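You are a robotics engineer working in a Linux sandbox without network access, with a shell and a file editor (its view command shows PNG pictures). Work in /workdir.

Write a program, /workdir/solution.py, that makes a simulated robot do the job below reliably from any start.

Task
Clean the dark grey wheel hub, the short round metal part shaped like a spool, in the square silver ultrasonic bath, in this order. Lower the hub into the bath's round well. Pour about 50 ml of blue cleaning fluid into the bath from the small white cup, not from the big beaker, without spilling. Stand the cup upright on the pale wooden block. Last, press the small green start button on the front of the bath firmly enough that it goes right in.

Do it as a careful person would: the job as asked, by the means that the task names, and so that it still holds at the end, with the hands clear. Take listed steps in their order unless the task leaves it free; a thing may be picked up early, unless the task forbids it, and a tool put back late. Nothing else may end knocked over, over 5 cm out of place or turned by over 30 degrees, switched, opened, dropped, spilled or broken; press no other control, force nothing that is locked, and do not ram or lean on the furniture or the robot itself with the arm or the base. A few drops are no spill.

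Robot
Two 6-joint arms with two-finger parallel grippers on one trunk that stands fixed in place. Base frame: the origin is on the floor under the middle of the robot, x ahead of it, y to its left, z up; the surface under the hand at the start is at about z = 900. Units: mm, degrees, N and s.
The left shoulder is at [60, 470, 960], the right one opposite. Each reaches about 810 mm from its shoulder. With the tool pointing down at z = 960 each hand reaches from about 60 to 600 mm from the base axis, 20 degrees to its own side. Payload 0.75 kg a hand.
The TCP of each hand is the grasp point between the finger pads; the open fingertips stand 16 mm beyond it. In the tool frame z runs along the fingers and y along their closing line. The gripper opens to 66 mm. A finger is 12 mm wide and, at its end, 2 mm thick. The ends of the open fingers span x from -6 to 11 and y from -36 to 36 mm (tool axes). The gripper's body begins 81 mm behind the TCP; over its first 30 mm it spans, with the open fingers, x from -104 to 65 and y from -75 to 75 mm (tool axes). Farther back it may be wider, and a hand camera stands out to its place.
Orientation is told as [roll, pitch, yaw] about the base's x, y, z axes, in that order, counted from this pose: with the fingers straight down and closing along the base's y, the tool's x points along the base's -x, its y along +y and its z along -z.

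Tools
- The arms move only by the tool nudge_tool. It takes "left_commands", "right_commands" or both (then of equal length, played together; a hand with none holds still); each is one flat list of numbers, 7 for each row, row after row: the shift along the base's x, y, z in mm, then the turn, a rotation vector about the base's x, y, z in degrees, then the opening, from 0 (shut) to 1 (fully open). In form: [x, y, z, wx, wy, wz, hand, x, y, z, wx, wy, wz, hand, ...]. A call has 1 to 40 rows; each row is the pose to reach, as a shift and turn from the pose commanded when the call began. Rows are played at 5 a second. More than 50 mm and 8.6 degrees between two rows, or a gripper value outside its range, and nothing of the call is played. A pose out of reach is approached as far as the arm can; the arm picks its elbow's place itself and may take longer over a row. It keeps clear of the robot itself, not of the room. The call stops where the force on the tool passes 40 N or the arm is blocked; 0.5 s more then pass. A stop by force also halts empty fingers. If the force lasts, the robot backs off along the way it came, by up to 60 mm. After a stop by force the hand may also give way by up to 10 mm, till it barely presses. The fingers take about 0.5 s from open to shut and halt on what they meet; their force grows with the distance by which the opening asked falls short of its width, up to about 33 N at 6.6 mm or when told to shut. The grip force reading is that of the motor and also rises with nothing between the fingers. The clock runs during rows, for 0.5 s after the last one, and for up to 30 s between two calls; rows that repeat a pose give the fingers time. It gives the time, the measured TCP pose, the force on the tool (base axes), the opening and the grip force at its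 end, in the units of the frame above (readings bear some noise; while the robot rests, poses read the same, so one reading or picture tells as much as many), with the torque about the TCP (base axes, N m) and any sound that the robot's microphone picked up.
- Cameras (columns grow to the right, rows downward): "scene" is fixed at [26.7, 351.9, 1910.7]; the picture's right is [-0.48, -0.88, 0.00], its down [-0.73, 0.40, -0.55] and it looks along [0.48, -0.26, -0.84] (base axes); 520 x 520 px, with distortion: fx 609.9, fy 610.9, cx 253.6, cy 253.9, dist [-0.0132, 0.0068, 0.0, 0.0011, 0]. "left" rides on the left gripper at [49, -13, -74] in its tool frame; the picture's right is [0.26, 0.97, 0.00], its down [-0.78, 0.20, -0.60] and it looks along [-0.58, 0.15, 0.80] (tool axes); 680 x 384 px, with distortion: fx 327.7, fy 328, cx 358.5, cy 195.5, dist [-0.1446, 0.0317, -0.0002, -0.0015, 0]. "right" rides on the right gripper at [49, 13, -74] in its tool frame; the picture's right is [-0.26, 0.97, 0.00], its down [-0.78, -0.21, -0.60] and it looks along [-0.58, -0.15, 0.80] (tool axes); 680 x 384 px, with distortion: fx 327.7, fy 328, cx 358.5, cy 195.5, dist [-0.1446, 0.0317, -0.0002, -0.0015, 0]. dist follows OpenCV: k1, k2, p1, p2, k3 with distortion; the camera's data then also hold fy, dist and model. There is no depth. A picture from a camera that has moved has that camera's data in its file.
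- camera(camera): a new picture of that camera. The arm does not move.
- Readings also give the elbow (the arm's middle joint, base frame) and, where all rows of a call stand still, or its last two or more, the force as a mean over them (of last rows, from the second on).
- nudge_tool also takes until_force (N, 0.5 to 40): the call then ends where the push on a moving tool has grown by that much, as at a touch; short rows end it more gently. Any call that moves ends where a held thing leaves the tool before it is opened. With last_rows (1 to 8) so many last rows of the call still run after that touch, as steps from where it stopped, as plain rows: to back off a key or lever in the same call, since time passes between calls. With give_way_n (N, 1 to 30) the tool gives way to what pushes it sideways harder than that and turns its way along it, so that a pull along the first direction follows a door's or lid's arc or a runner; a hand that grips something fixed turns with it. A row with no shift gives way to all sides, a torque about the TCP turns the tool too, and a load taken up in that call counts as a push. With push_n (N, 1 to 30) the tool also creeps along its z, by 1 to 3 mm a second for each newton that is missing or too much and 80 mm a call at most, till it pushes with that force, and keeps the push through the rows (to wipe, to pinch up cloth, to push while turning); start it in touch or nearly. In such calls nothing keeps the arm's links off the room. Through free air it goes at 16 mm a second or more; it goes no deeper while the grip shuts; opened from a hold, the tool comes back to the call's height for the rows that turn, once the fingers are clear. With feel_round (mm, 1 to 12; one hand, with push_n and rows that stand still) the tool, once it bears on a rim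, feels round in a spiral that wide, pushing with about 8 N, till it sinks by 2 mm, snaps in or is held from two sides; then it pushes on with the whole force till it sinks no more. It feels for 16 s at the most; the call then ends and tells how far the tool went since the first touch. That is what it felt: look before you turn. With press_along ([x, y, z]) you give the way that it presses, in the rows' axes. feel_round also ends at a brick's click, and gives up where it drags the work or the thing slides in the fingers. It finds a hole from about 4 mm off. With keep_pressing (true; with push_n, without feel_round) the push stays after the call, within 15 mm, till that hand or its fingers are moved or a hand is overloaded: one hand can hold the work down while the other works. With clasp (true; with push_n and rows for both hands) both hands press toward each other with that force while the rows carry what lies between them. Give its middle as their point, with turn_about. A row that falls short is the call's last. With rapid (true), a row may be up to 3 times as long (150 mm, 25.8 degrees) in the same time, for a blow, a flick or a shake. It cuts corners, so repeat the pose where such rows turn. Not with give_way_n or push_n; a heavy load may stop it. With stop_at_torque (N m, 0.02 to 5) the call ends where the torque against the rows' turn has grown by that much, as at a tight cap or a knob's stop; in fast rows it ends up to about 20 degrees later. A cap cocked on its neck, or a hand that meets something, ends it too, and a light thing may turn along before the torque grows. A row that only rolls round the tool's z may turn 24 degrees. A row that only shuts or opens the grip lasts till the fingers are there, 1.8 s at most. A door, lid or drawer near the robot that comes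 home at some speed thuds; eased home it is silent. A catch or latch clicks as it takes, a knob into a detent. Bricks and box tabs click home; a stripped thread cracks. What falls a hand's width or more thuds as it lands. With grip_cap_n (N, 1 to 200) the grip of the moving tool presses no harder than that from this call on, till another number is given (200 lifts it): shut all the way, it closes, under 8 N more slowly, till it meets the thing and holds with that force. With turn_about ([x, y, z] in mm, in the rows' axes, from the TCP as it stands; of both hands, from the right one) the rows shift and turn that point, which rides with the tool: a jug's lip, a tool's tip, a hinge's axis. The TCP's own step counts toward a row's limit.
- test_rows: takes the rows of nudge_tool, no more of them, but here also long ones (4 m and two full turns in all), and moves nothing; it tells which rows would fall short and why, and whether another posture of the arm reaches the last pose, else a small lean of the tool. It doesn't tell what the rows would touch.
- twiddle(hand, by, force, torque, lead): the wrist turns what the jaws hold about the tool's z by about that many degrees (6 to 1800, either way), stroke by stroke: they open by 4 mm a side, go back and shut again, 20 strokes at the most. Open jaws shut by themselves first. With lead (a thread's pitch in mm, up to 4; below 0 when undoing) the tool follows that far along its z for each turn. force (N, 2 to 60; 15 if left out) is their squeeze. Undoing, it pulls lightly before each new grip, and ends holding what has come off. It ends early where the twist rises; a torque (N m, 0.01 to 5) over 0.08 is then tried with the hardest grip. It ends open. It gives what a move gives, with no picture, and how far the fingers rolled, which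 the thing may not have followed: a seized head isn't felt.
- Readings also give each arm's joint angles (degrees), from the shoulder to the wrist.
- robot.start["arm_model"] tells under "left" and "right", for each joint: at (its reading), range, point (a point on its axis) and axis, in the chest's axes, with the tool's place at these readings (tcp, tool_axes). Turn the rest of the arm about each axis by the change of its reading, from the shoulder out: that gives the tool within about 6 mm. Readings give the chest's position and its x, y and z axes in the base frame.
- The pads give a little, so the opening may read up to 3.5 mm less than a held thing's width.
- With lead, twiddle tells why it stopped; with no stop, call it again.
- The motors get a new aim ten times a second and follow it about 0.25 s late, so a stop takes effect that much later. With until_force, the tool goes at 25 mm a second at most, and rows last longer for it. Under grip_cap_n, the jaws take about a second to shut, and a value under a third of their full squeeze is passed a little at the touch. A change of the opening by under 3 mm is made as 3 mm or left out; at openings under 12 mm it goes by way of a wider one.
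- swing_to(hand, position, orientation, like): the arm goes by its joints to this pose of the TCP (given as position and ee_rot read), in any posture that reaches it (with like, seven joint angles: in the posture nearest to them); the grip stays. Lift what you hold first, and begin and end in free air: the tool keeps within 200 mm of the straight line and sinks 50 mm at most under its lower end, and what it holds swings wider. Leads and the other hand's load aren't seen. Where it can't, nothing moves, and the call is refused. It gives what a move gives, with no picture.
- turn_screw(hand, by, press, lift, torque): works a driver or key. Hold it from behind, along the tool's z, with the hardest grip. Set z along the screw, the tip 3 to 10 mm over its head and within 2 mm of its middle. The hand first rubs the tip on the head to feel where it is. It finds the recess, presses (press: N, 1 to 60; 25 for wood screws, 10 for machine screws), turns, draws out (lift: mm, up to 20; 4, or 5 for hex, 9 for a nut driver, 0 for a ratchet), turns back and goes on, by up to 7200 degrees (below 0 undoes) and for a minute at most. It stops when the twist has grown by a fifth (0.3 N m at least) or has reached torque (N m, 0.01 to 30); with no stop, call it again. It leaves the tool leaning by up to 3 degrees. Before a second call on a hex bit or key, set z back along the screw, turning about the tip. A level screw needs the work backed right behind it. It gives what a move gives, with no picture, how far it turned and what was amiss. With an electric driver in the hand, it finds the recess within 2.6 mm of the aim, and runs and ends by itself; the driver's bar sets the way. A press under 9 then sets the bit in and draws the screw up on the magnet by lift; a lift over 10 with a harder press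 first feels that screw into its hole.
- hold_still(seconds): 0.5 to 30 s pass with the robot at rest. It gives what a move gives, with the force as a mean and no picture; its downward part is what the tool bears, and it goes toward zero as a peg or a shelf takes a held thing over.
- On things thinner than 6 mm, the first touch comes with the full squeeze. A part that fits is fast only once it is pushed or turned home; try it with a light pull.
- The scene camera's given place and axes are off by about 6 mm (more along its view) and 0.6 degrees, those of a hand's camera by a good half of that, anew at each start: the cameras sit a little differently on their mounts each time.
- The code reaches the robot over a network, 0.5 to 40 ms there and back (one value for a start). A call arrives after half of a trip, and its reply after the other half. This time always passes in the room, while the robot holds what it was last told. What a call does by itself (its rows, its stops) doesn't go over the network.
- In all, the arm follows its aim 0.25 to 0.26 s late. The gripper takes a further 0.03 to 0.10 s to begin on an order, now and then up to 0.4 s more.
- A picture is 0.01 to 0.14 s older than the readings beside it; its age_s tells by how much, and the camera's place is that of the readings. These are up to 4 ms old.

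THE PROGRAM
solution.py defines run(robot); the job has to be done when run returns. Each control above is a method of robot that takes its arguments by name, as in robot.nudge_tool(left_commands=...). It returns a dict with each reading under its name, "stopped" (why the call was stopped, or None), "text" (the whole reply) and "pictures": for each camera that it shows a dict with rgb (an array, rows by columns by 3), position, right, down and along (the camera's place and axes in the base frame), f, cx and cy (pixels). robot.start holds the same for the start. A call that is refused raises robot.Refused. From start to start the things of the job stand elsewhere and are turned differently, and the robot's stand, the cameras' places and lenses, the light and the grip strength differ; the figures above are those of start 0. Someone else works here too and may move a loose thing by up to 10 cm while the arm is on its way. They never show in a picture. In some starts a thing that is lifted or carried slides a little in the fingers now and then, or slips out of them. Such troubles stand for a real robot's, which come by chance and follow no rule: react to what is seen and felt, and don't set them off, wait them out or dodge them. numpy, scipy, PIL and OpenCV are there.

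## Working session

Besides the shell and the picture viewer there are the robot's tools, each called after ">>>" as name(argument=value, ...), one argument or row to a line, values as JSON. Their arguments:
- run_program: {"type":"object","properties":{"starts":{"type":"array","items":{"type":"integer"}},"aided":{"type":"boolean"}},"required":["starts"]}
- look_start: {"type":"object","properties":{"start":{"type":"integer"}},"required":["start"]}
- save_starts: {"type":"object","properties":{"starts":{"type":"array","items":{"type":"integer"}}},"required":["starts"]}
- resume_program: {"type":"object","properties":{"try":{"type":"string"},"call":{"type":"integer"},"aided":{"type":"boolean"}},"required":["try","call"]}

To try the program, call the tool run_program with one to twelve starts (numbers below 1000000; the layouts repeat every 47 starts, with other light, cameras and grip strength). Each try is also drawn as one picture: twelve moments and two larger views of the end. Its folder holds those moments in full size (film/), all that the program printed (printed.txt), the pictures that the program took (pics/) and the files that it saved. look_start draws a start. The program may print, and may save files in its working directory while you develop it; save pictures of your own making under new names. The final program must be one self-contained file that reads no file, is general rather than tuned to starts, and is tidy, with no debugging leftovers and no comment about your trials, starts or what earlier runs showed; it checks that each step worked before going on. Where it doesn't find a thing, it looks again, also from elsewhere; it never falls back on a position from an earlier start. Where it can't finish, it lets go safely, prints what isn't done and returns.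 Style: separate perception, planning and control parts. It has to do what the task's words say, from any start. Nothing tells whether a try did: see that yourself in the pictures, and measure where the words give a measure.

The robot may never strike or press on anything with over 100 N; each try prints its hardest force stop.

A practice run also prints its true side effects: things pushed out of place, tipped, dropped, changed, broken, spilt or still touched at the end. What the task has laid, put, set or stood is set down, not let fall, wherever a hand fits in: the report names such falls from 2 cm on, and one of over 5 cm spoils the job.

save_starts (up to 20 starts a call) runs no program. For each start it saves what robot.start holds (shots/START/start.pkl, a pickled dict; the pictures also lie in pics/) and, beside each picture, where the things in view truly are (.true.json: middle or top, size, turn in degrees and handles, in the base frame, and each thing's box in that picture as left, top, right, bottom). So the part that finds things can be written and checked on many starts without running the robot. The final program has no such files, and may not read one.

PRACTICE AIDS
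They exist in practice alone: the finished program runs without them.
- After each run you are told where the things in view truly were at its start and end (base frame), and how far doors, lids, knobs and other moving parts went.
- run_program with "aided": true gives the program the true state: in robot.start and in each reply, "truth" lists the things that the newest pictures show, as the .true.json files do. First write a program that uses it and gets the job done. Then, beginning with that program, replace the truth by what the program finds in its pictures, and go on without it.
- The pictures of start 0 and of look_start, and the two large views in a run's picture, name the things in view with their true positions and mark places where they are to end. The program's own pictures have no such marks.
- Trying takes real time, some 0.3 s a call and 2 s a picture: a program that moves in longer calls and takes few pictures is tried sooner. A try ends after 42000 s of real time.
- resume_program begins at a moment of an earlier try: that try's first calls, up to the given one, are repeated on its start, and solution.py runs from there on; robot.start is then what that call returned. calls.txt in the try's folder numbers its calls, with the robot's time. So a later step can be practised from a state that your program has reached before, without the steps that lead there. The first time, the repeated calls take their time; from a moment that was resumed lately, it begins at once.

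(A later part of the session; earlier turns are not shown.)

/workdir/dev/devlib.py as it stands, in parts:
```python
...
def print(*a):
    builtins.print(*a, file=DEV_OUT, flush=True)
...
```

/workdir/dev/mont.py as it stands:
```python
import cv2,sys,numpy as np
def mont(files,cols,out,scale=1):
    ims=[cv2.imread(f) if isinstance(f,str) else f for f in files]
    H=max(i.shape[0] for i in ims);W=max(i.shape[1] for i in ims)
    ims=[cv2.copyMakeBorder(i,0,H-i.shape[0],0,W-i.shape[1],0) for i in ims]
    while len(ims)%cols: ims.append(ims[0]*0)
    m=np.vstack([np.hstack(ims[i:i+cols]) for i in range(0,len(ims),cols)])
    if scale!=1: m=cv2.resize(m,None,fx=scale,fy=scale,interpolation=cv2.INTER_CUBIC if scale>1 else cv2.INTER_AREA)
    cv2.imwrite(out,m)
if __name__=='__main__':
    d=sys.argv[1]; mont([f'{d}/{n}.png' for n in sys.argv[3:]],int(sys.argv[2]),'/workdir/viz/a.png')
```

```bash
cd /workdir && cat dev/show.py dev/dbg.py dev/t_look.py dev/track.py; python3 dev/show.py 27.31 2 1 7 12
```

```text
# show.py run cols scale idx...   (idx like 3 or run:3)
exec(open('/workdir/dev/dbg.py').read())
run=sys.argv[1]; ims=[]
for a in sys.argv[4:]:
    r,i=a.split(':') if ':' in a else (run,a)
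    e=pics(r)[int(i)]; v=view_of(e); im=(255*(v.rgb[...,::-1]/255)**.8).astype('uint8')
    for name,at,axes,*_ in {f[0]:f for f in e['fits']}.values(): im=draw(v,SH[name].outline,Pose(at,axes),crop=False,im=im)
    if im.shape[0]>384: im=cv2.resize(im,(384,384),interpolation=cv2.INTER_AREA)
    im=np.ascontiguousarray(im); cv2.putText(im,a,(5,20),0,.7,(0,255,255),2); ims.append(im)
sheet(ims,int(sys.argv[2]),scale=float(sys.argv[3]))
import sys,json,pickle,time,glob
sys.path.insert(0,'/workdir/dev')
from mont import mont
exec(''.join(open(f).read() for f in sorted(glob.glob('/workdir/src/*.py'))))
np.set_printoptions(linewidth=200,suppress=True)
N={'hub':'wheel hub with a proud bearing','cup':'degreaser cup','beaker':'beaker of cleaning fluid','block':'pine offcut','bath':'ultrasonic bath'}
SH={s.name:s for s in (HUB,CUP,BEAKER,BLOCK,BATH)}
def draw(v,outline_of,pose,size=380,crop=True,gamma=1,im=None):
    o=outline_of(pose.local(v.pose.at)); px,n=trace(v,pose,o); off,st=nearest_edges(v,px,n,o[:,6].astype(int),2); ok=(abs(off)<1)&(st>FAINT_EDGE); sh=v.shows(px)
    if im is None: im=(255*(v.rgb[...,::-1]/255)**gamma).astype('uint8')
    if crop and sh.any():
        c=(px[sh].max(0)+px[sh].min(0))/2; h=(px[sh].max(0)-px[sh].min(0)).max()*.65; s=size/2/h; M=np.array([[s,0,size/2-s*c[0]],[0,s,size/2-s*c[1]]])
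        im=cv2.warpAffine(im,M,(size,size),flags=cv2.INTER_CUBIC); px=px@M[:,:2].T+M[:,2]
    im=im.copy()
    for p,k,s in zip(px,ok,sh): cv2.circle(im,(int(p[0]*16),int(p[1]*16)),20,(255,128,0) if not s else (0,255,0) if k else (0,0,255),-1,cv2.LINE_AA,4)
    return im
def layout(i):
    s0=pickle.load(open(f'/workdir/shots/{i}/start.pkl','rb'))
    T={t['name']:t for c in('scene','left') for t in json.load(open(f'/workdir/shots/{i}/pics/000_{c}.true.json'))['things']}
    return s0,{sh:standing(*T[N[sh.name]]['centre'][:2],900,T[N[sh.name]]['yaw']+(90 if sh is BATH else 0)) for sh in (HUB,CUP,BEAKER,BLOCK,BATH)}
def rundir(run): return run if '/' in str(run) else sorted(glob.glob('/workdir/runs/%03d_start%s'%(int(str(run).split('.')[0]),str(run).split('.')[1] if '.' in str(run) else '*')))[0]
def load(run): return pickle.load(open(rundir(run)+'/log.pkl','rb'))
def pics(run): return [e for e in load(run) if e['kind']=='pic']
def view_of(e):
    p=dict(e['pic']); p['rgb']=cv2.imdecode(p['rgb'],1); v=View(p); v.pose=Pose(*e['pose'])
    if e['camera']!='scene': hide_fingers(v,Pose(*e['tool']),e['width'])
    return v
def sheet(ims,cols,out='/workdir/viz/a.png',scale=1):
    h=max(i.shape[0] for i in ims); w=max(i.shape[1] for i in ims); rows=-(-len(ims)//cols); S=np.zeros((rows*h,cols*w,3),np.uint8)
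    for k,i in enumerate(ims): S[k//cols*h:k//cols*h+i.shape[0],k%cols*w:k%cols*w+i.shape[1]]=i
    cv2.imwrite(out,cv2.resize(S,None,fx=scale,fy=scale,interpolation=cv2.INTER_AREA) if scale!=1 else S)
# re-runs the working hand's looks at standing things, each from the belief that the run had
exec(open('/workdir/dev/dbg.py').read())
from multiprocessing import Pool
def one(d):
    bel={}; o=[]
    for k,e in enumerate(pics(d)):
        for name,at,axes,sup,inv,note in e['fits']:
            if e['camera']=='right' or note=='held' or not e['truth']: continue
            sh=SH[name]; T={t['name']:t for t in e['truth'] or []}.get(N[name],{})
            if e['camera']=='left' and note=='' and name in sys.argv[1] and name in bel and T:
                b=bel[name].upright(sh.pivot); t=time.time(); s=locate(view_of(e),sh,b.shifted(UP*(900-b.at[2])),130,HAND_SPREAD)
                o.append((d,k,name,sup,s.support,s.pose.lean,length(s.pose.upright(sh.pivot).at[:2]-T['centre'][:2]),s.pose.at[2]-900,time.time()-t))
            if sup>SEEN: bel[name]=Pose(at,axes)
    return o
ds=[d for run in sys.argv[2:] for d in sorted(glob.glob('/workdir/runs/%03d_start%s'%(int(run.split('.')[0]),run.split('.')[1] if '.' in run else '*')))]
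r=sum(Pool(2).map(one,ds),[]); A=np.array([x[3:] for x in r]); print(len(r),'old new lean off dz t\n',np.percentile(A,[0,5,50,95,100],axis=0).round(2))
for x in r:
    if x[4]<0.6 or x[5]>3.5 or abs(x[3]-x[4])>0.08: print('   ',x[0].split('/')[-1],x[1],'%s old %.2f new %.2f lean %.1f off %.0f dz %.0f t %.1f'%x[2:])
# track.py runs... : true moves of things that the robot does not carry
exec(open('/workdir/dev/dbg.py').read())
for run in sys.argv[1:]:
  for d in sorted(glob.glob('/workdir/runs/%03d_start%s'%(int(run.split('.')[0]),run.split('.')[1] if '.' in run else '*'))):
    last={}; o=[]
    for k,e in enumerate(pics(d)):
        for t in e['truth'] or []:
            if t['name'] in (N['hub'],N['cup']) or t['name'][-4:] in ('ring','tton','cord'): continue
            c=np.array(t['centre'][:2]); 
            if t['name'] in last and length(c-last[t['name']][0])>1.5: o.append('%s p%d-%d t%.0f-%.0f %s'%(t['name'][-9:],last[t['name']][1],k,last[t['name']][2],e['t'],(c-last[t['name']][0])))
            last[t['name']]=(c,k,e['t'])
    print(d.split('/')[-1],'; '.join(o))
```

View /workdir/viz/a.png

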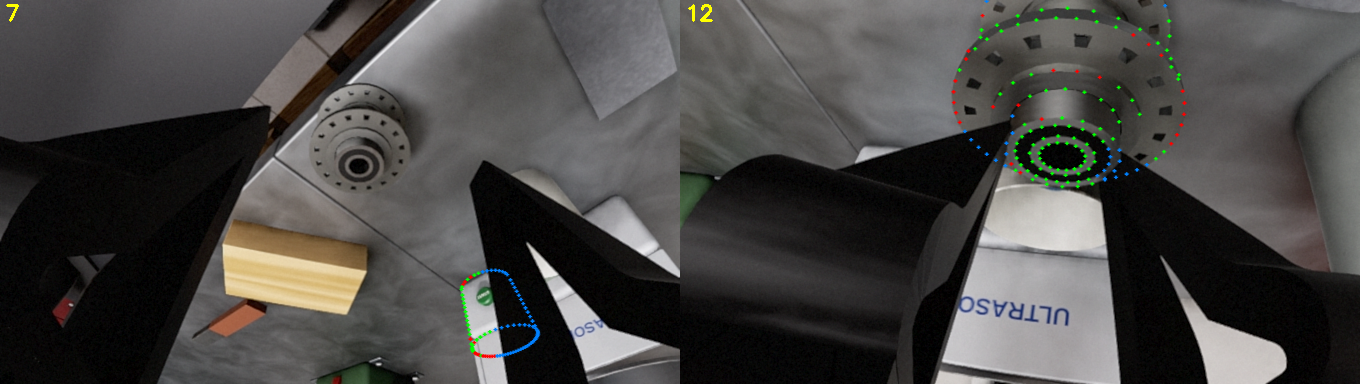

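```bash
cd /workdir && sed -n '1,365p' src/b_percep.py
```

```text
# ----------------------------------------------------------------------------
# Perception: pictures
# ----------------------------------------------------------------------------

# Colour mixes in which the inner side of an edge is the higher one.
BRIGHT, DARK, WOOD, GREEN, EITHER = range(5)
MIXES = np.array([[0.33, 0.34, 0.33], [-0.33, -0.34, -0.33], [1.2, 0.0, -0.9],
                  [-1.0, 2.0, -1.0], [0.33, 0.34, 0.33]], np.float32)
FAINT_EDGE = 0.02
NOISE_FLOOR = 25.0


class View:
    """A picture with its camera's model and a mask of what the fingers hide."""

    def __init__(self, picture):
        self.rgb = np.asarray(picture["rgb"], np.float32)
        self.smooth = cv2.GaussianBlur(self.rgb, (0, 0), 0.7)
        u, _, v = np.linalg.svd(np.array([picture[k] for k in ("right", "down", "along")], float).T)
        self.pose = Pose(np.array(picture["position"], float), u @ v)
        self.focal = np.array([picture["f"], picture.get("fy", picture["f"])], float)
        self.centre = np.array([picture["cx"], picture["cy"]], float)
        self.dist = [float(k) for k in picture.get("dist", [0.0] * 5)]
        self.free = np.zeros(self.rgb.shape[:2], np.uint8)
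        self.free[3:-3, 3:-3] = 1
        self.gradients = {}

    def project(self, points):
        seen = self.pose.local(points)
        depth = np.maximum(seen[..., 2], 1.0)
        x, y = np.clip(seen[..., 0] / depth, -3, 3), np.clip(seen[..., 1] / depth, -3, 3)
        k1, k2, p1, p2, k3 = self.dist
        r = x * x + y * y
        gain = 1 + r * (k1 + r * (k2 + r * k3))
        return np.stack([x * gain + 2 * p1 * x * y + p2 * (r + 2 * x * x),
                         y * gain + p1 * (r + 2 * y * y) + 2 * p2 * x * y], -1) * self.focal + self.centre

    def index(self, pixels):
        """Rows and columns; pixels off the picture go to its masked border."""
        rows, columns = self.free.shape
        return (np.clip(pixels[..., 1] + 0.5, 0, rows - 1).astype(int),
                np.clip(pixels[..., 0] + 0.5, 0, columns - 1).astype(int))

    def shows(self, pixels):
        return self.free[self.index(pixels)] > 0

    def hide(self, points):
        """Masks the convex hull of these points."""
        hull = cv2.convexHull(np.clip(self.project(points), -5000, 5000).astype(np.int32))
        cv2.fillConvexPoly(self.free, hull, 0)

    def scale(self, point):
        """Pixels per mm at this point."""
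        return self.focal[0] / max(length(point - self.pose.at), 40.0)

    def sample(self, pixels):
        """RGB at fractional pixels."""
        where = [pixels[..., 1], pixels[..., 0]]
        return np.stack([map_coordinates(self.smooth[..., k], where, order=1, mode="nearest")
                         for k in range(3)], -1)

    def edge_directions(self, mix, blur):
        """The gradient of a colour mix as complex numbers, of size 1 at clear edges."""
        if (mix, blur) not in self.gradients:
            rows, columns = np.gradient(cv2.GaussianBlur(np.log(self.smooth + NOISE_FLOOR) @ MIXES[mix], (0, 0), blur))
            gradient = (columns + 1j * rows) * math.hypot(blur, 1.0)
            self.gradients[mix, blur] = (gradient / np.hypot(np.abs(gradient), 2 * FAINT_EDGE) * self.free).astype(np.complex64)
        return self.gradients[mix, blur]


# ----------------------------------------------------------------------------
# Perception: outlines
#
# An outline is an array with a row for each sample of a visible edge: the
# point, the edge's direction (inner side to the left, as seen) and the colour
# mix.  The functions take the camera's place in the thing's own frame, whose
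# origin is the middle of its foot.
# ----------------------------------------------------------------------------

HAND_SHADE = 155.0  # a thing nearer than this to the hand's camera may lie in the hand's shade


def ring(radius, z, mix, count=36):
    angles = (np.arange(count) + 0.5) * 2 * np.pi / count
    c, s, one = np.cos(angles), np.sin(angles), np.ones(count)
    return np.c_[radius * c, radius * s, z * one, -s, c, 0 * one, mix * one]


def line(start, end, mix, count):
    start, end = np.array(start, float), np.array(end, float)
    shares = (np.arange(count)[:, None] + 1.0) / (count + 1)
    return np.c_[start + shares * (end - start), np.tile(unit(end - start), (count, 1)), np.full(count, mix)]


def reversed_edge(edge):
    return edge * [1, 1, 1, -1, -1, -1, 1]


def facing(edge, eye, taper=0.0):
    """Which samples of a ring lie on the side of a cone that faces the eye."""
    normals = np.c_[unit(edge[:, :2]), np.full(len(edge), -taper)]
    return ((eye - edge[:, :3]) * normals).sum(1) > 0


def cone_sides(foot_radius, foot_z, top_radius, top_z, eye, mix, count):
    """The two straight edges that a cone shows, unless they are seen nearly end on."""
    radius_at_eye = foot_radius + (top_radius - foot_radius) * (eye[2] - foot_z) / (top_z - foot_z)
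    if radius_at_eye >= 0.85 * length(eye[:2]):
        return np.zeros((0, 7))
    half = math.degrees(math.acos(max(radius_at_eye / length(eye[:2]), -1.0)))
    right, left = (about_z(bearing_of(eye) + a)[:, 0] for a in (half, -half))
    return np.vstack([line(right * foot_radius + UP * foot_z, right * top_radius + UP * top_z, mix, count),
                      line(left * top_radius + UP * top_z, left * foot_radius + UP * foot_z, mix, count)])


def passes_at(points, eye, z):
    """How far from the axis the sight lines of points cross a height; inf if they do not."""
    share = (z - points[:, 2]) / np.maximum(eye[2] - points[:, 2], 1e-6)
    radius = np.linalg.norm(points[:, :2] + share[:, None] * (eye[:2] - points[:, :2]), axis=1)
    return np.where((share > 1e-6) & (share < 1), radius, np.inf)


def hub_outline(eye):
    flange, under = ring(HUB_RADIUS, 42.0, EITHER, 48), ring(HUB_RADIUS, 38.0, EITHER)
    foot = ring(HUB_RADIUS, 4.0, EITHER)
    shoulder, seat = ring(22.0, HUB_SHOULDER_Z, EITHER, 24), ring(BEARING_RADIUS, HUB_SHOULDER_Z, EITHER, 20)
    outline = np.vstack([
        flange, under[facing(under, eye)], foot, shoulder[facing(shoulder, eye)], seat[facing(seat, eye)],
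        cone_sides(21.0, 6.0, 21.0, 36.0, eye, EITHER, 5),
        ring(BEARING_RADIUS, HUB_TOP_Z, EITHER, 20), ring(13.3, HUB_TOP_Z, DARK, 24),
        ring(9.2, HUB_TOP_Z, BRIGHT, 14), ring(6.5, HUB_TOP_Z, DARK, 16)])
    for radius, z in ((21.0, 14), (21.0, 26), (HUB_RADIUS, 38), (HUB_RADIUS, 42), (22.0, HUB_SHOULDER_Z),
                      (BEARING_RADIUS, 50), (BEARING_RADIUS, HUB_TOP_Z)):
        outline = outline[passes_at(outline, eye, z) > radius - 0.3]
    return outline


def vessel_outline(eye, foot_radius, rim_radius, height):
    taper = (rim_radius - foot_radius) / height
    rim, foot = ring(rim_radius, height, BRIGHT, 72), ring(foot_radius, 0.0, EITHER)
    near = facing(rim, eye, taper)
    before_wall = (length(eye[:2]) > rim_radius) & (rim[:, :2] @ unit(eye[:2]) > rim_radius / 2)
    rim[near if length(eye) > HAND_SHADE else ~before_wall, 6] = EITHER
    return np.vstack([rim[~near], rim[near][::2], foot[facing(foot, eye, taper)],
                      cone_sides(foot_radius, 0.0, rim_radius, height, eye, EITHER, 12)])


def cup_outline(eye):
    return vessel_outline(eye, CUP_FOOT_RADIUS, CUP_RIM_RADIUS, CUP_HEIGHT)


def beaker_outline(eye):
    return vessel_outline(eye, BEAKER_FOOT_RADIUS, BEAKER_RIM_RADIUS, BEAKER_HEIGHT)


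def box_sides(half, eye):
    """For each side of a box, counter-clockwise from the -x side: its two foot corners and if it shows."""
    corners = np.array([[-1, 1, 0], [-1, -1, 0], [1, -1, 0], [1, 1, 0]]) * [half[0], half[1], 0.0]
    pairs = zip(corners, np.roll(corners, -1, 0))
    return [(a, b, np.dot(eye - a, np.cross(b - a, UP)) > 0) for a, b in pairs]


def block_outline(eye):
    sides, top, edges = box_sides(BLOCK_HALF, eye), UP * BLOCK_HEIGHT, []
    for k, (a, b, shows) in enumerate(sides):
        count = int(length(b - a) / 7)
        edges.append(line(a + top, b + top, BRIGHT if shows else WOOD, count))
        if shows:
            edges.append(line(a, b, WOOD, count // 2))
        if shows != sides[k - 1][2]:
            edges.append(line(a + top, a, WOOD, 3) if shows else line(a, a + top, WOOD, 3))
    return np.vstack(edges)


def button_outline(eye):
    """In the bath's frame."""
    seat = Pose(np.r_[PANEL_X, BUTTON[1:]], about_y(-90))
    eye, proud = seat.local(eye), PANEL_X - BUTTON[0] - 1
    face, foot = ring(BUTTON_RADIUS - 0.3, proud, GREEN, 24), ring(BUTTON_RADIUS, 0.0, GREEN, 24)
    outline = np.vstack([face[~facing(face, eye)], foot[facing(foot, eye)]])
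    return np.c_[seat.place(outline[:, :3]), outline[:, 3:6] @ seat.axes.T, outline[:, 6]]


def bath_outline(eye):
    """The bath's front faces its own -x."""
    sides, top, edges = box_sides((BATH_HALF, BATH_HALF), eye), UP * BATH_TOP_Z, []
    above = eye[2] > BATH_HEIGHT + 10
    if above:
        floor = ring(WELL_FLOOR_RADIUS, WELL_FLOOR_Z, EITHER, 30)
        edges += [ring(WELL_RADIUS, BATH_HEIGHT, EITHER, 48), floor[passes_at(floor, eye, BATH_HEIGHT) < WELL_RADIUS - 3]]
    for k, (a, b, shows) in enumerate(sides):
        if shows or above:
            edges.append(line(a + top, b + top, DARK if k == 0 and shows and above else EITHER, 20 if k == 0 else 12))
        if (shows or sides[k - 1][2]) and unit(eye - a - top)[2] < 0.93:
            edges.append(line(a + top / 2, a + top, EITHER, 6))
    if unit(eye - [PANEL_X, 0, BUTTON[2]])[0] < -0.2:
        (right, left), (low, high) = DISPLAY_Y, DISPLAY_Z
        corners = [(PANEL_X, y, z) for y, z in ((left, low), (right, low), (right, high), (left, high))]
        edges += [line(corners[k - 1], corners[k], GREEN, 8 if k % 2 else 4) for k in range(4)]
        edges += [line((PANEL_X + 1.5, BATH_HALF, 5.5), (PANEL_X + 1.5, -BATH_HALF, 5.5), BRIGHT, 14), button_outline(eye)]
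    return np.vstack(edges)


def colours_at(view, pose, points):
    pixels = view.project(pose.place(points))
    return view.sample(pixels[view.shows(pixels)])


def any_looks(view, pose):
    return 1.0


def front_first(view, pose):
    """The bath's square top fits four ways round; its front is the side toward the robot."""
    return float(-52 < bearing_of(pose.axes[:, 0]) < 36)


def wood_colour(view, pose):
    """How much of the block's top is pale yellow."""
    shares = np.linspace(-0.85, 0.85, 7)
    points = [(x * BLOCK_HALF[0], y * BLOCK_HALF[1], BLOCK_HEIGHT) for x in shares for y in shares]
    red, green, blue = colours_at(view, pose, points).T
    return float(np.mean((blue < 0.85 * red) & (green > 0.66 * red) & (red > 110))) if len(red) else 0.0


def white_rim(radius, height):
    def share(view, pose):
        colours = colours_at(view, pose, ring(radius - 1.5, height - 0.5, BRIGHT)[:, :3])
        least = 35 if length(view.pose.at - pose.at) < HAND_SHADE else 80
        white = (colours.min(1) > 0.7 * colours.max(1)) & (colours.max(1) > least)
        return float(white.mean()) if len(white) else 0.0
    return share


@dataclass(frozen=True)
class Shape:
    name: str
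    outline: object
    height: float
    radius: float  # of a circle within its foot
    grain: float  # step of the search for it
    likeness: object = any_looks  # from 0 to 1, by what the outline does not tell
    yaws: tuple = (0.0,)

    @property
    def pivot(self):
        return UP * self.height


HUB = Shape("hub", hub_outline, HUB_TOP_Z, HUB_RADIUS, 3.0)
CUP = Shape("cup", cup_outline, CUP_HEIGHT, CUP_FOOT_RADIUS, 5.0, white_rim(CUP_RIM_RADIUS, CUP_HEIGHT))
BEAKER = Shape("beaker", beaker_outline, BEAKER_HEIGHT, BEAKER_FOOT_RADIUS, 7.0, white_rim(BEAKER_RIM_RADIUS, BEAKER_HEIGHT))
BLOCK = Shape("block", block_outline, BLOCK_HEIGHT, BLOCK_HALF[1], 9.0, wood_colour, tuple(range(0, 180, 10)))
BATH = Shape("bath", bath_outline, BATH_HEIGHT, BATH_HALF, 9.0, front_first, tuple(range(-48, 31, 6)))


# ----------------------------------------------------------------------------
# Perception: finding and fitting
# ----------------------------------------------------------------------------

@dataclass(frozen=True)
class Sighting:
    pose: Pose
    support: float = 0.0  # share of the outline in view that has an edge under it
    in_view: float = 0.0  # share of the outline that the picture can show
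    doubt: np.ndarray = None  # how far the pose may be off in each of its six freedoms

    @property
    def evidence(self):
        return self.support * math.sqrt(self.in_view)


def trace(view, pose, outline):
    """The outline's pixels and its inward normals there."""
    pixels = view.project(pose.place(outline[:, :3]))
    along = unit(view.project(pose.place(outline[:, :3] + 0.1 * outline[:, 3:6])) - pixels)
    return pixels, np.c_[along[:, 1], -along[:, 0]]


def nearest_edges(view, pixels, normals, mixes, reach):
    """Along each normal, the offset in pixels and the strength of the likeliest edge."""
    steps = np.arange(-math.ceil(reach) - 1, math.ceil(reach) + 1.1, 0.5)
    places = pixels[:, None] + steps[None, :, None] * normals[:, None]
    colours = view.sample(places)
    tones = (colours * MIXES[mixes][:, None]).sum(2) / (colours.mean((1, 2))[:, None] + NOISE_FLOOR)
    slopes = (tones[:, 4:] - tones[:, :-4]) / 2
    slopes[mixes == EITHER] = np.abs(slopes[mixes == EITHER])
    steps = steps[2:-2]
    peaks = np.zeros_like(slopes, bool)
    peaks[:, 1:-1] = (slopes[:, 1:-1] >= slopes[:, :-2]) & (slopes[:, 1:-1] > slopes[:, 2:])
    peaks &= view.shows(places[:, 2:-2])
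    merit = np.sqrt(np.maximum(slopes, 0)) * peaks * np.exp(-(steps / reach) ** 2)
    best, rows = np.clip(merit.argmax(1), 1, len(steps) - 2), np.arange(len(pixels))
    before, at, after = (slopes[rows, best + k] for k in (-1, 0, 1))
    fraction = np.clip(0.5 * (after - before) / np.maximum(2 * at - before - after, 1e-6), -0.5, 0.5)
    return steps[best] + 0.5 * fraction, np.where(merit.max(1) > 0, at, 0.0)


def fit(view, outline_of, pivot, guess, spread, reach):
    """Moves a pose till its outline lies on the picture's edges.

    spread is how far the guess may be off in each of its six freedoms (mm and
    degrees), reach how far from the outline edges are looked for at first (pixels).
    """
    six, spread = np.zeros(6), np.array(spread, float)
    for span in [max(reach * 0.7 ** k, 2.0) for k in range(8)]:
        pose = guess.nudged(six, pivot)
        outline = outline_of(pose.local(view.pose.at))
        pixels, normals = trace(view, pose, outline)
        shown = view.shows(pixels)
        if shown.sum() < 12:
            return Sighting(pose, doubt=spread)
        outline, pixels, normals = outline[shown], pixels[shown], normals[shown]
        offsets, strengths = nearest_edges(view, pixels, normals, outline[:, 6].astype(int), span)
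        slopes = np.stack([((view.project(guess.nudged(six + 0.05 * step, pivot).place(outline[:, :3])) - pixels)
                            * normals).sum(1) / 0.05 for step in np.eye(6)], 1)
        trust, change = np.clip(strengths / FAINT_EDGE - 0.5, 0, 1.5), np.zeros(6)
        for width in (span, span / 2, span / 3, span / 3):
            weights = 0.3 * trust / (1 + ((offsets - slopes @ change) / width) ** 2) ** 2
            covariance = np.linalg.inv((slopes.T * weights) @ slopes + np.diag(spread ** -2))
            change = covariance @ ((slopes.T * weights) @ offsets - six * spread ** -2)
        six += change
    tolerance = np.clip(0.35 * view.scale(pose.place(pivot)), 1.0, 1.6)
    hits = (np.abs(offsets - slopes @ change) < tolerance) * np.clip(strengths / FAINT_EDGE - 0.5, 0, 1)
    return Sighting(guess.nudged(six, pivot), float(hits.mean()), float(shown.mean()), np.sqrt(np.diag(covariance)))


def edge_scores(view, shape, pose, places, blur):
    """How well a thing's outline, turned as in this pose, follows the picture's edges at each of these places."""
    outline, scores = shape.outline(pose.local(view.pose.at))[::2], 0.0
    normals = trace(view, pose, outline)[1] @ [1, -1j]
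    rows, columns = view.index(view.project(places[..., None, :] + outline[:, :3] @ pose.axes.T))
    for mix in np.unique(outline[:, 6]).astype(int):
        chosen = outline[:, 6] == mix
        agreement = view.edge_directions(mix, blur)[rows[..., chosen], columns[..., chosen]] * normals[chosen]
        scores = scores + (agreement ** 2 if mix == EITHER else agreement).real.sum(-1) / len(outline)
    return scores


def candidates(view, shape, low, high, heights, yaws, things):
    """The upright poses in a rectangle, clear of the other known things, whose outlines best follow the picture's edges."""
    blur = max(0.4 * shape.grain * view.scale(np.r_[(low + high) / 2, heights[0] + shape.height]), 0.5)
    tile = int(100 / shape.grain)
    xs, ys = (np.arange(a, b + 1, shape.grain) for a, b in zip(low, high))
    scores = np.zeros((len(heights), len(yaws), len(xs), len(ys)), np.float32)
    for h, w, i, j in np.ndindex(len(heights), len(yaws), -(-len(xs) // tile), -(-len(ys) // tile)):
        part = (slice(i * tile, (i + 1) * tile), slice(j * tile, (j + 1) * tile))
        grid = np.stack(np.meshgrid(xs[part[0]], ys[part[1]], [heights[h]], indexing="ij"), -1)[:, :, 0]
        scores[h, w, part[0], part[1]] = edge_scores(view, shape, standing(*grid.mean((0, 1)), yaws[w]), grid, blur)
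    for other, pose in things.items():
        if other is not shape and abs(pose.at[2] - heights[0]) < 25:
            scores[:, :, np.hypot(xs[:, None] - pose.at[0], ys - pose.at[1]) < 0.8 * (shape.radius + other.radius)] = -1
    poses = []
    for _ in range(6):
        h, w, i, j = np.unravel_index(scores.argmax(), scores.shape)
        poses.append(standing(xs[i], ys[j], heights[h], yaws[w]))
        scores[:, :, max(i - 2, 0):i + 3, max(j - 2, 0):j + 3] = -1
    return poses


SCENE_SPREAD = (50, 50, 1.5, 0.3, 0.3, 20)
HAND_SPREAD = (50, 50, 12, 3, 3, 20)
HELD_SPREAD = (4, 4, 4, 5, 5, 0.1)
SEEN, SURELY_SEEN = 0.5, 0.8  # bounds for a sighting's support
```

```bash
cd /workdir && cat > dev/far.py <<'E'
# far.py first_run : hand looks that found a thing far from the former belief
import re,glob,sys,numpy as np
pat=re.compile(r' p(\d+) (\w+) (\w+) (\w*) at \[(.*?)\] lean (\S+) sup (\S+) view (\S+) true \[(.*?)\] err \[(.*?)\]')
weak=[]
for f in sorted(glob.glob('/workdir/runs/*/out.txt')):
    if int(f.split('/')[-2][:3])<int(sys.argv[1]): continue
    bel={}; prev=None
    for l in open(f):
        m=pat.match(l)
        if not m or m[2]=='right' or m[4]=='held': continue
        at=np.array(m[5].split(),float); e=np.array(m[10].split(),float); s,v=float(m[7]),float(m[8])
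        if m[2]=='left' and m[3] in bel and s>0.5 and v>0.25:
            d=np.hypot(*(at-bel[m[3]])[:2])
            glance = prev==('left','hub') and m[3]=='cup' and int(m[1])<15
            if s*v**.5<0.62 and (d>20 or glance): print(f.split('/')[-2],m[1],m[3],'jump %.0f sup %.2f view %.2f ev %.2f'%(d,s,v,s*v**.5),e,'glance' if glance else '')
        if s>0.5: bel[m[3]]=at
        prev=(m[2],m[3])
E
python3 dev/far.py 19; grep -n "def plan_low_carry" -A45 src/c_plan.py
```

```text
021_start6 3 bath jump 22 sup 0.89 view 0.33 ev 0.51 [-7. -9. -1.] 
021_start9 3 bath jump 33 sup 0.52 view 0.61 ev 0.41 [ 6. -9. -0.] 
022_start14 3 bath jump 20 sup 0.84 view 0.54 ev 0.62 [ -4. -12.   0.] 
022_start15 3 bath jump 23 sup 0.93 view 0.38 ev 0.57 [-8.  3. -1.] 
022_start17 3 bath jump 23 sup 0.86 view 0.43 ev 0.56 [ 3. 10. -2.] 
022_start6 3 bath jump 20 sup 0.92 view 0.43 ev 0.60 [-3. -9. -1.] 
022_start9 3 bath jump 31 sup 0.89 view 0.38 ev 0.55 [ 7. -8. -1.] 
023_start2 11 hub jump 63 sup 0.77 view 0.60 ev 0.60 [-6. -2. -1.] 
023_start22 13 cup jump 10 sup 0.95 view 0.40 ev 0.60 [-2.  5.  2.] glance
023_start6 4 bath jump 25 sup 0.93 view 0.36 ev 0.56 [ -5. -14.   2.] 
023_start7 10 bath jump 41 sup 0.85 view 0.45 ev 0.57 [ -3. -20.   2.] 
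024_start19 4 bath jump 49 sup 0.95 view 0.31 ev 0.53 [ -9. -24.  -0.] 
024_start24 4 bath jump 26 sup 0.86 view 0.48 ev 0.60 [11. -6.  4.] 
024_start28 12 cup jump 8 sup 0.91 view 0.45 ev 0.61 [10. 12.  2.] glance
024_start53 4 bath jump 21 sup 0.88 view 0.36 ev 0.53 [ -6. -15.   0.] 
027_start31 7 cup jump 134 sup 0.64 view 0.44 ev 0.42 [  84. -105.   14.] glance
027_start33 7 cup jump 30 sup 0.93 view 0.29 ev 0.50 [ 16. -17. -17.] glance
389:def plan_low_carry(kinematics, things, tool, grip):
390-    """Tool poses that take the lifted hub toward the bath, low over the bench and wide of everything.
391-
392-    From their end the way up to the well does not pass over the cup.  There are none if no such way is clear.
393-    """
394-    def room(pose):
395-        return clearance(np.vstack([hand_points(pose, HUB_OPENING), (pose @ grip.inverse()).place(HUB_BODY)]), things)
396-
397-    bath, least, options = things[BATH].upright(), min(room(tool) - 3, 28.0), []
398-    for x, y, swing in lattice(range(-180, -360, -35), range(-150, 151, 25), (0, 20, 40)):
399-        spot = np.r_[bath.place([x, y, 0])[:2], (tool @ grip.inverse()).at[2]]
400-        end = turned_to(grip, kinematics.heading(spot) + swing).shifted(spot)
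401-        if room(end) < 28 or kinematics.spare(end) < 0:
402-            continue
403-        off_cup = gaps(CUP, things[CUP], np.linspace(spot, bath.at + 30 * UP, 12)).min()
404-        value = min(off_cup, 80) - 0.4 * math.hypot(x, y) - 0.2 * swing
405-        corner = kinematics.swung(tool, 0.8 * (kinematics.heading(end.at) - kinematics.heading(tool.at)))
406-        options += [(value + min(room(end), 45), [end]), (value + min(room(end), room(corner), 45) - 5, [corner, end])]
407-    for _, poses in sorted(options, key=lambda option: -option[0]):
408-        way = [q for a, b in zip([tool] + poses, poses) for q in kinematics.way(kinematics.inverse(a), b)]
409-        if all(room(kinematics.forward(q)) > least for q in way):
410-            return poses
411-    return []
412-
413-
414-def plan_hub_tilt(kinematics, bath, side):
415-    """How far the hand has to tilt on the hub so that it reaches into the well."""
416-    return best_of([(plan_well(kinematics, bath, hub_grip(0, tilt), side)[0], tilt) for tilt in (25, 30, 35, 40)])
417-
418-
419-@dataclass(frozen=True, eq=False)
420-class Pour:
421-    """Tips the held cup, sideways and forward, by rolling the last joint alone."""
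422-    level: Pose  # the tool before it rolls
423-    grip: Pose
424-    side: int
425-
426-    def rolled(self, roll):
427-        return Pose(self.level.at, self.level.axes @ about_z(-self.side * roll))
428-
429-    def tool(self, tilt):
430-        rolls = np.arange(0.0, 171.0, 5.0)
431-        leans = np.maximum.accumulate([(self.rolled(roll) @ self.grip.inverse()).lean for roll in rolls])
432-        return self.rolled(np.interp(tilt, leans, rolls))
433-
434-    def shifted(self, shift):
```

```bash
cd /workdir && cat src/d_control.py
```

```text
# ----------------------------------------------------------------------------
# Control: the arm
# ----------------------------------------------------------------------------

ROW_SHIFT, ROW_JOINT_TURNS = 18.0, np.array([4.0, 3.0, 4.0, 6.0, 4.0, 9.0])  # for each row, at a pace of 1
PLAIN_ROW, MOST_ROW_TURN, ROWS_A_CALL = (49.0, 8.4), 23.0, 40
STRETCHED_PACE = 1.6
JOINT_FRICTION = np.array([0.12, 0.7, 0.5, 0.25, 0.22, 0.22])  # degrees by which a joint trails its command
MOST_SAG = np.array([1.0, 5.0, 4.0, 2.5, 3.0, 2.5])


class Setback(Exception):
    """A step has gone wrong; a new attempt may mend that."""


def friction_share(bend):
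    """How large friction reads as a force at this bend of the elbow, against its peak at 20 degrees."""
    ratio = math.sin(math.radians(bend / 2)) / math.sin(math.radians(10.0))
    return 2 * ratio / (1 + ratio ** 2)


def eased(count, depth):
    """Shares of a way for so many rows, slower at both ends."""
    shares = np.linspace(0, 1, 1 + count)
    return shares - depth * np.sin(2 * np.pi * shares) / (2 * np.pi)


class Motion:
    """Rows of joint commands to be played in one go; each leads the wanted angles by the joints' friction and sag."""

    def __init__(self, arm):
        self.arm, self.kinematics = arm, arm.kinematics
        self.q, self.lead, self.opening = arm.q, arm.command - arm.q, arm.opening
        self.senses, self.rows = np.zeros(6), []

    @property
    def offsets(self):
        return self.arm.calibration.offsets

    @property
    def tool(self):
        return self.kinematics.forward(self.q + self.offsets)

    def path(self, poses):
        path = [self.q + self.offsets]
        for pose in poses:
            path += self.kinematics.way(path[-1], pose)
        return np.array(path) - self.offsets

    def hold(self, rows):
        self.rows += [np.r_[self.q + self.lead, self.opening]] * rows
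        return self

    def fingers(self, opening, rows=0):
        self.opening = opening
        return self.hold(rows)

    def relax(self):
        """Takes back the lead, so that the joints press on nothing."""
        self.lead, self.senses = self.arm.sag, np.zeros(6)
        return self.hold(1)

    def step(self, before, q, least):
        arm, moving = self.arm, np.abs(q - before) > least
        self.q, self.senses = q, np.where(moving, np.sign(q - before), self.senses)
        self.lead = np.where(moving, arm.sag + self.senses * arm.friction, self.lead)
        if moving[1] != moving[2] and q[2] - self.kinematics.crank < arm.wary_bend:
            busy, idle = (1, 2) if moving[1] else (2, 1)
            self.lead[idle], self.senses[idle] = arm.sag[idle] + 0.3 * self.senses[busy] * arm.friction[idle], 0.0
        self.hold(1)

    def along(self, path, pace=1.0, slack=15.0):
        for number, leg in enumerate(self.kinematics.legs(path, slack, self.arm.wary_bend)):
            self.hold(2 if number else 0)
            shifts, turns = self.kinematics.strides(leg)
            rows = np.c_[shifts / ROW_SHIFT, np.abs(np.diff(leg, axis=0)) / ROW_JOINT_TURNS].max(1) + 1e-6
            stretched = np.minimum(leg[1:, 2], leg[:-1, 2]) - self.kinematics.crank < self.arm.wary_bend
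            marks = np.r_[0.0, np.cumsum(rows / np.where(stretched, min(pace, STRETCHED_PACE), pace))]
            for count in itertools.count(1 + int(max(marks[-1], turns.sum() / MOST_ROW_TURN))):
                angles = resampled(leg, marks, marks[-1] * eased(count, 0.4 if pace < 2 else 0.6))
                if self.kinematics.strides(angles)[1].max() < MOST_ROW_TURN:
                    break
            for before, q in zip(angles, angles[1:]):
                self.step(before, q, 0.05 / len(angles))
        return self

    def through(self, *poses, pace=1.0, slack=15.0):
        return self.along(self.path(poses), pace, slack)

    def straight(self, q, pace):
        """Turns all joints evenly to these angles."""
        return self.along(np.linspace(self.q, q - self.offsets, 12), pace)

    def roll(self, pose, rate):
        """Turns the last joint alone to where this pose has it, at so many degrees a second."""
        change = np.eye(6)[5] * (self.kinematics.inverse(pose) - self.offsets - self.q)
        angles = self.q + eased(1 + int(5 * length(change) / rate), 0.5)[:, None] * change
        for before, q in zip(angles, angles[1:]):
            self.step(before, q, 1e-6)
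        return self


class Arm:
    """Brings one arm's joints to wanted readings, and learns their friction and sag as it goes."""

    def __init__(self, robot, side):
        self.robot, self.side = robot, side
        self.kinematics = Kinematics(robot.start, side)
        self.calibration = Calibration(self.kinematics)
        self.take(robot.start)
        self.command, self.opening, self.home = self.q, FULL_OPENING, self.tool
        self.sag, self.friction, self.senses = np.zeros(6), JOINT_FRICTION.copy(), np.zeros(6)
        self.false_forces, self.sounds = [], []

    def take(self, reply):
        self.reply, self.width = reply, reply[self.side + "_width"]
        self.q = self.kinematics.read(reply[self.side + "_joint angles"])

    @property
    def tool(self):
        return self.kinematics.forward(self.q + self.calibration.offsets)

    @property
    def wary_bend(self):
        """The elbow's bend below which the joints' friction may read as a force that stops the arm."""
        peak = np.percentile(self.false_forces, 85) if len(self.false_forces) > 3 else 45.0
        return max((bend for bend in range(20, 70) if peak * friction_share(bend) > 35.0), default=0)

    def within_limits(self, commands):
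        return np.clip(commands, self.kinematics.limits[:, 0] + 6, self.kinematics.limits[:, 1] - 6)

    def swing(self, command):
        """Goes to a joint command in a way that makes the commanded pose known exactly."""
        self.command = self.within_limits(command)
        pose, like = self.kinematics.forward(self.command), np.zeros(7)
        like[JOINTS] = self.command * self.kinematics.senses
        angles = Rotation.from_matrix(pose.axes @ TOOL_DOWN).as_euler("xyz", degrees=True)
        try:
            self.take(self.robot.swing_to(hand=self.side, position=pose.at.tolist(), orientation=angles.tolist(),
                                          like=like.tolist()))
        except self.robot.Refused as refusal:
            self.command = self.q
            raise Setback("the arm cannot swing there: %s" % refusal)
        dev_move(self, [self.command])  # DEV

    def play(self, rows, **options):
        """Plays rows of joint commands and openings; tells whether all of them ran."""
        commands = self.within_limits(rows[:, :6])
        poses = [self.kinematics.forward(q) for q in [self.command, *commands]]
        if np.any(self.kinematics.strides([self.command, *commands]).max(1) > PLAIN_ROW):
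            options["rapid"] = True
        flat = np.ravel([np.r_[pose.at - poses[0].at, turn_vector(pose.axes @ poses[0].axes.T), opening / FULL_OPENING]
                         for pose, opening in zip(poses[1:], rows[:, 6])])
        try:
            self.take(self.robot.nudge_tool(**{self.side + "_commands": flat.tolist()}, **options))
        except self.robot.Refused as refusal:
            raise Setback("a move was refused: %s" % refusal)
        self.command, self.opening = commands[-1], rows[-1, 6]
        self.sounds.append(str(self.reply.get("heard")))
        dev_move(self, commands)  # DEV
        return not self.reply["stopped"] and not any("out of reach" in key for key in self.reply)

    def perform(self, motion, free=True, **options):
        """Plays a motion and tells whether it ran to its end; a slip or a real obstacle is a setback."""
        start, rows = self.q, np.array(motion.hold(1).rows)
        for part in np.array_split(rows, -(-len(rows) // ROWS_A_CALL)):
            if not self.play(part, **options):
                reason = self.reply["stopped"] or "a pose is out of reach"
                self.swing(self.q + self.sag)
                if "left the tool" in reason or self.reply["stopped"] or self.q[2] - self.kinematics.crank > 65:
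                    raise Setback(reason)
                self.false_forces = [max(self.false_forces + [40.0]) + 4] * 20
                return False
        if free:
            self.learn(motion, short=np.abs(self.q - start).max() < 6)
        return True

    def learn(self, motion, short):
        """What a joint trails by in free air is its sag plus its friction; a short move back tells the two apart.

        Near full reach the elbow comes to rest anywhere within some degrees, which tells nothing.
        """
        senses, bend = motion.senses, self.q[2] - self.kinematics.crank
        lead = self.command - (self.q if bend > EASY_BEND - 5 else self.kinematics.with_elbow(self.q, motion.q[2]))
        surplus = senses * (lead - self.sag) - self.friction
        friction = self.friction + 0.35 * surplus * (short & (senses * self.senses < 0))
        self.friction = np.clip(friction, 0.4 * JOINT_FRICTION, 2.0 * JOINT_FRICTION)
        self.sag = np.clip(np.where(senses != 0, lead - senses * self.friction, self.sag), -MOST_SAG, MOST_SAG)
        self.senses = np.where(senses != 0, senses, self.senses)
        if senses[1] * senses[2] < 0 and bend < 100:
            self.false_forces.append(length(self.reply[self.side + "_force"]) / friction_share(bend))

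    def follow(self, path, pace=1.0, slack=15.0, free=True, after=None):
        """Leads the joints along a path, at once after another motion if one is given; takes it up again after a stop."""
        stalls = 0
        for _ in range(10):
            before = self.tool
            if self.perform((after or Motion(self)).along(path, pace, slack), free):
                return
            stalls = stalls + 1 if length(self.tool.at - before.at) < 5 else 0
            if stalls > 3:
                break
            nearest = np.abs(path - self.q)[:, :5].sum(1).argmin()
            path, after = np.vstack([self.q, path[min(nearest + 1, len(path) - 1):]]), None
        raise Setback("the arm is blocked")

    def move(self, *poses, within=None, pace=1.0, slack=15.0, free=True, after=None):
        """Moves the tool through poses and, if asked, homes in till it is within some mm of the last."""
        path = (after or Motion(self)).path(poses)
        self.follow(path, pace, slack, free, after)
        goal = self.kinematics.forward(path[-1] + self.calibration.offsets)
        dev_err(self, goal, 0)  # DEV
        for _ in range(6 if within else 0):
            tool = self.tool
            if max(length(goal.at - tool.at), 1.5 * length(turn_vector(goal.axes @ tool.axes.T))) < within:
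                break
            self.follow(np.array([self.q, path[-1]]))
            dev_err(self, goal, _ + 1)  # DEV

    def travel(self, pose, height, within=None, pace=1.3):
        """Moves the tool to a pose by way of a safe height."""
        self.move(*route(self.kinematics, self.tool, pose, height), within=within, pace=pace, slack=TRAVEL_SLACK)

    def lower(self, pose, pace=0.6):
        """Leads the tool below a pose till it stays behind; tells whether it is borne at about the pose's height."""
        above = np.inf
        for depth in (10.0, 18.0, 26.0):
            self.move(pose.shifted(-depth * UP), pace=pace, slack=25.0, free=False)
            before, above = above, self.tool.at[2] - pose.at[2]
            print("  lower", depth, (self.tool.at - pose.at).round(1), self.reply["t"])  # DEV
            if abs(above) < 4.0 or before - above < 2.5 or above + depth > 22.0:
                return above < 20.0
        return False

    def grip(self, force):
        """Shuts the fingers on a thing; a light grip takes longer."""
        self.perform(Motion(self).fingers(0.0, 3 if force > 30 else 7), grip_cap_n=force)
```

```bash
cd /workdir && ls runs/027_start31; tail -12 runs/027_start31/printed.txt | cut -c1-400; tail -5 runs/027_start31/calls.txt | cut -c1-300; grep -h "^PRESS" runs/02[3-7]*/out.txt | cut -c1-120; sed -i 's/if s\*v\*\*.5<0.62 and (d>20 or glance)/if s<0.78 and d>30/' dev/far.py; python3 dev/far.py 19
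```

```text
calls.txt
film
film.png
log.pkl
out.txt
pics
printed.txt
solution.py
POUR t 103.5 V 78.8 last 68.7
LEFT 28.4 poured 50.4 t 110.6
PRESS 7.0 [ 1.8  0.  -1.7] ['click'] [-13.2, 13.1, 0.7] t 121.5
DONE t 123.0
88 119.6 s nudge_tool
89 119.6 s camera
90 119.7 s camera
91 121.5 s nudge_tool
92 123.0 s nudge_tool
PRESS 7.0 [ 4.4  0.7 -4.8] ['click'] [-22.8, 11.1, 0.3] t 136.9
PRESS 7.0 [ 4.6 -5.1 -4.3] ['click'] [-21.4, 11.8, 1.4] t 123.8
PRESS 7.0 [ 2.8 -6.8 -4.4] ['click'] [-20.9, 14.1, 1.7] t 137.6
PRESS 7.0 [ 4.7 -5.8 -4. ] ['click'] [-17.2, 15.2, 1.5] t 140.5
PRESS 7.0 [ 1.7 -3.7 -4.9] ['click'] [-20.5, 17.1, 1.8] t 136.1
PRESS 7.0 [ 4.  -3.  -4.6] ['click'] [-23.4, 15.6, 1.5] t 108.0
PRESS 7.0 [ 3.2 -8.9 -3.1] ['click'] [-21.1, 18.8, 0.3] t 147.7
PRESS 7.0 [ 1.  -6.3 -2.7] ['click'] [-18.0, 12.9, 0.7] t 122.9
PRESS 7.0 [ 1.7 -0.8 -7.6] ['click'] [-17.7, 13.7, 2.6] t 163.8
PRESS 7.0 [ 1.  -4.9 -2.6] ['click'] [-12.4, 11.6, 5.5] t 128.1
PRESS 7.0 [ 1.6 -2.2 -6.2] ['click'] [-21.8, 9.7, 0.8] t 126.5
PRESS 7.0 [ 1.3 -5.  -1.5] ['click'] [-16.2, 15.5, 0.2] t 107.2
PRESS 7.0 [ 2.  -5.4 -1.4] ['click'] [-17.2, 18.7, 0.9] t 128.8
PRESS 7.0 [ 1.9 -3.6 -4.1] ['click'] [-19.8, 14.4, 1.1] t 202.0
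PRESS 7.0 [ 1.7 -5.8 -2.6] ['click'] [-21.3, 14.8, 0.6] t 178.1
PRESS 7.0 [ 2.8 -2.5 -5.2] ['click'] [-20.7, 14.5, 1.0] t 129.5
PRESS 7.0 [ 4.2 -3.6 -4.8] ['click'] [-22.2, 14.6, 0.2] t 132.5
PRESS 7.0 [ 1.7 -0.9 -3.3] ['click'] [-23.8, 19.5, 2.3] t 124.6
PRESS 7.0 [ 2.5 -3.1 -4.4] ['click'] [-16.4, 12.0, 1.8] t 116.9
PRESS 7.0 [ 2.3 -6.  -2.1] ['click'] [-18.7, 20.0, 1.5] t 128.1
PRESS 7.0 [ 1.  -5.7 -1.6] ['click'] [-18.8, 13.4, 0.8] t 127.0
PRESS 7.0 [ 2.1 -4.8 -2.8] ['click'] [-18.9, 9.9, 0.5] t 128.8
PRESS 7.0 [ 1.3 -3.3 -6.2] ['click'] [-18.5, 10.9, 2.6] t 140.3
PRESS 7.0 [ 2.2 -2.1 -6.6] ['click'] [-17.7, 13.6, 1.7] t 135.1
PRESS 7.0 [ 1.5 -6.  -0.6] ['click'] [-18.3, 15.0, 0.5] t 132.5
PRESS 7.0 [ 1.8 -3.3 -3.1] ['click'] [-20.4, 14.1, 1.7] t 120.0
PRESS 7.0 [ 2.  -6.7 -4.2] ['click'] [-20.7, 10.9, 2.6] t 139.2
PRESS 7.0 [ 1.1 -4.  -1.3] ['click'] [-14.8, 11.4, 0.7] t 115.1
PRESS 7.0 [ 2.8 -4.6 -2.3] ['click'] [-15.4, 10.0, 0.6] t 105.3
PRESS 7.0 [ 3.6 -2.1 -5.4] ['click'] [-18.8, 11.4, 1.5] t 126.6
PRESS 7.0 [ 1.7 -7.2 -2.9] ['click'] [-20.8, 15.9, 0.9] t 126.0
PRESS 7.0 [ 3.1 -4.2 -4.6] ['click'] [-19.7, 11.5, 0.8] t 109.0
PRESS 7.0 [ 1.  -2.6 -4.3] ['click'] [-19.5, 11.2, 1.2] t 111.6
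PRESS 7.0 [ 3.8 -2.6 -6.2] ['click'] [-21.8, 11.7, 2.2] t 142.4
PRESS 7.0 [ 0.9 -3.7 -1.6] ['click'] [-13.3, 14.3, 1.2] t 123.4
PRESS 7.0 [ 6.2 -4.3 -1.9] ['click'] [-16.5, 5.2, 4.6] t 119.8
PRESS 7.0 [ 1.8 -2.9 -3.2] ['click'] [-19.2, 16.8, 0.7] t 134.2
PRESS 7.0 [ 4.6 -4.5 -5. ] ['click'] [-21.1, 8.1, 1.8] t 106.5
PRESS 7.0 [ 0.7 -2.9 -6.1] ['click'] [-15.4, 10.9, 0.5] t 115.5
PRESS 7.0 [ 2.3 -1.3 -7.1] ['click'] [-20.5, 10.6, 1.9] t 125.0
PRESS 7.0 [ 1.8  0.  -1.7] ['click'] [-13.2, 13.1, 0.7] t 121.5
PRESS 7.0 [ 6.3 -1.7 -1.2] ['None'] [-14.7, 13.6, 1.8] t 124.2
PRESS 11.0 [ 8.6 -3.3 -2.4] ['None', 'click'] [-18.7, 15.3, 1.8] t 125.1
PRESS 7.0 [ 1.4 -5.2 -4.9] ['click'] [-13.2, 10.9, 1.6] t 116.1
021_start9 3 bath jump 33 sup 0.52 view 0.61 ev 0.41 [ 6. -9. -0.] 
023_start2 6 hub jump 36 sup 0.77 view 1.00 ev 0.77 [-5. -4. -4.] 
023_start2 11 hub jump 63 sup 0.77 view 0.60 ev 0.60 [-6. -2. -1.] 
024_start19 17 block jump 39 sup 0.70 view 0.84 ev 0.64 [-21. -22. -12.] 
027_start31 7 cup jump 134 sup 0.64 view 0.44 ev 0.42 [  84. -105.   14.] glance
027_start33 21 cup jump 35 sup 0.75 view 1.00 ev 0.75 [-15.  -1.   3.] 
```

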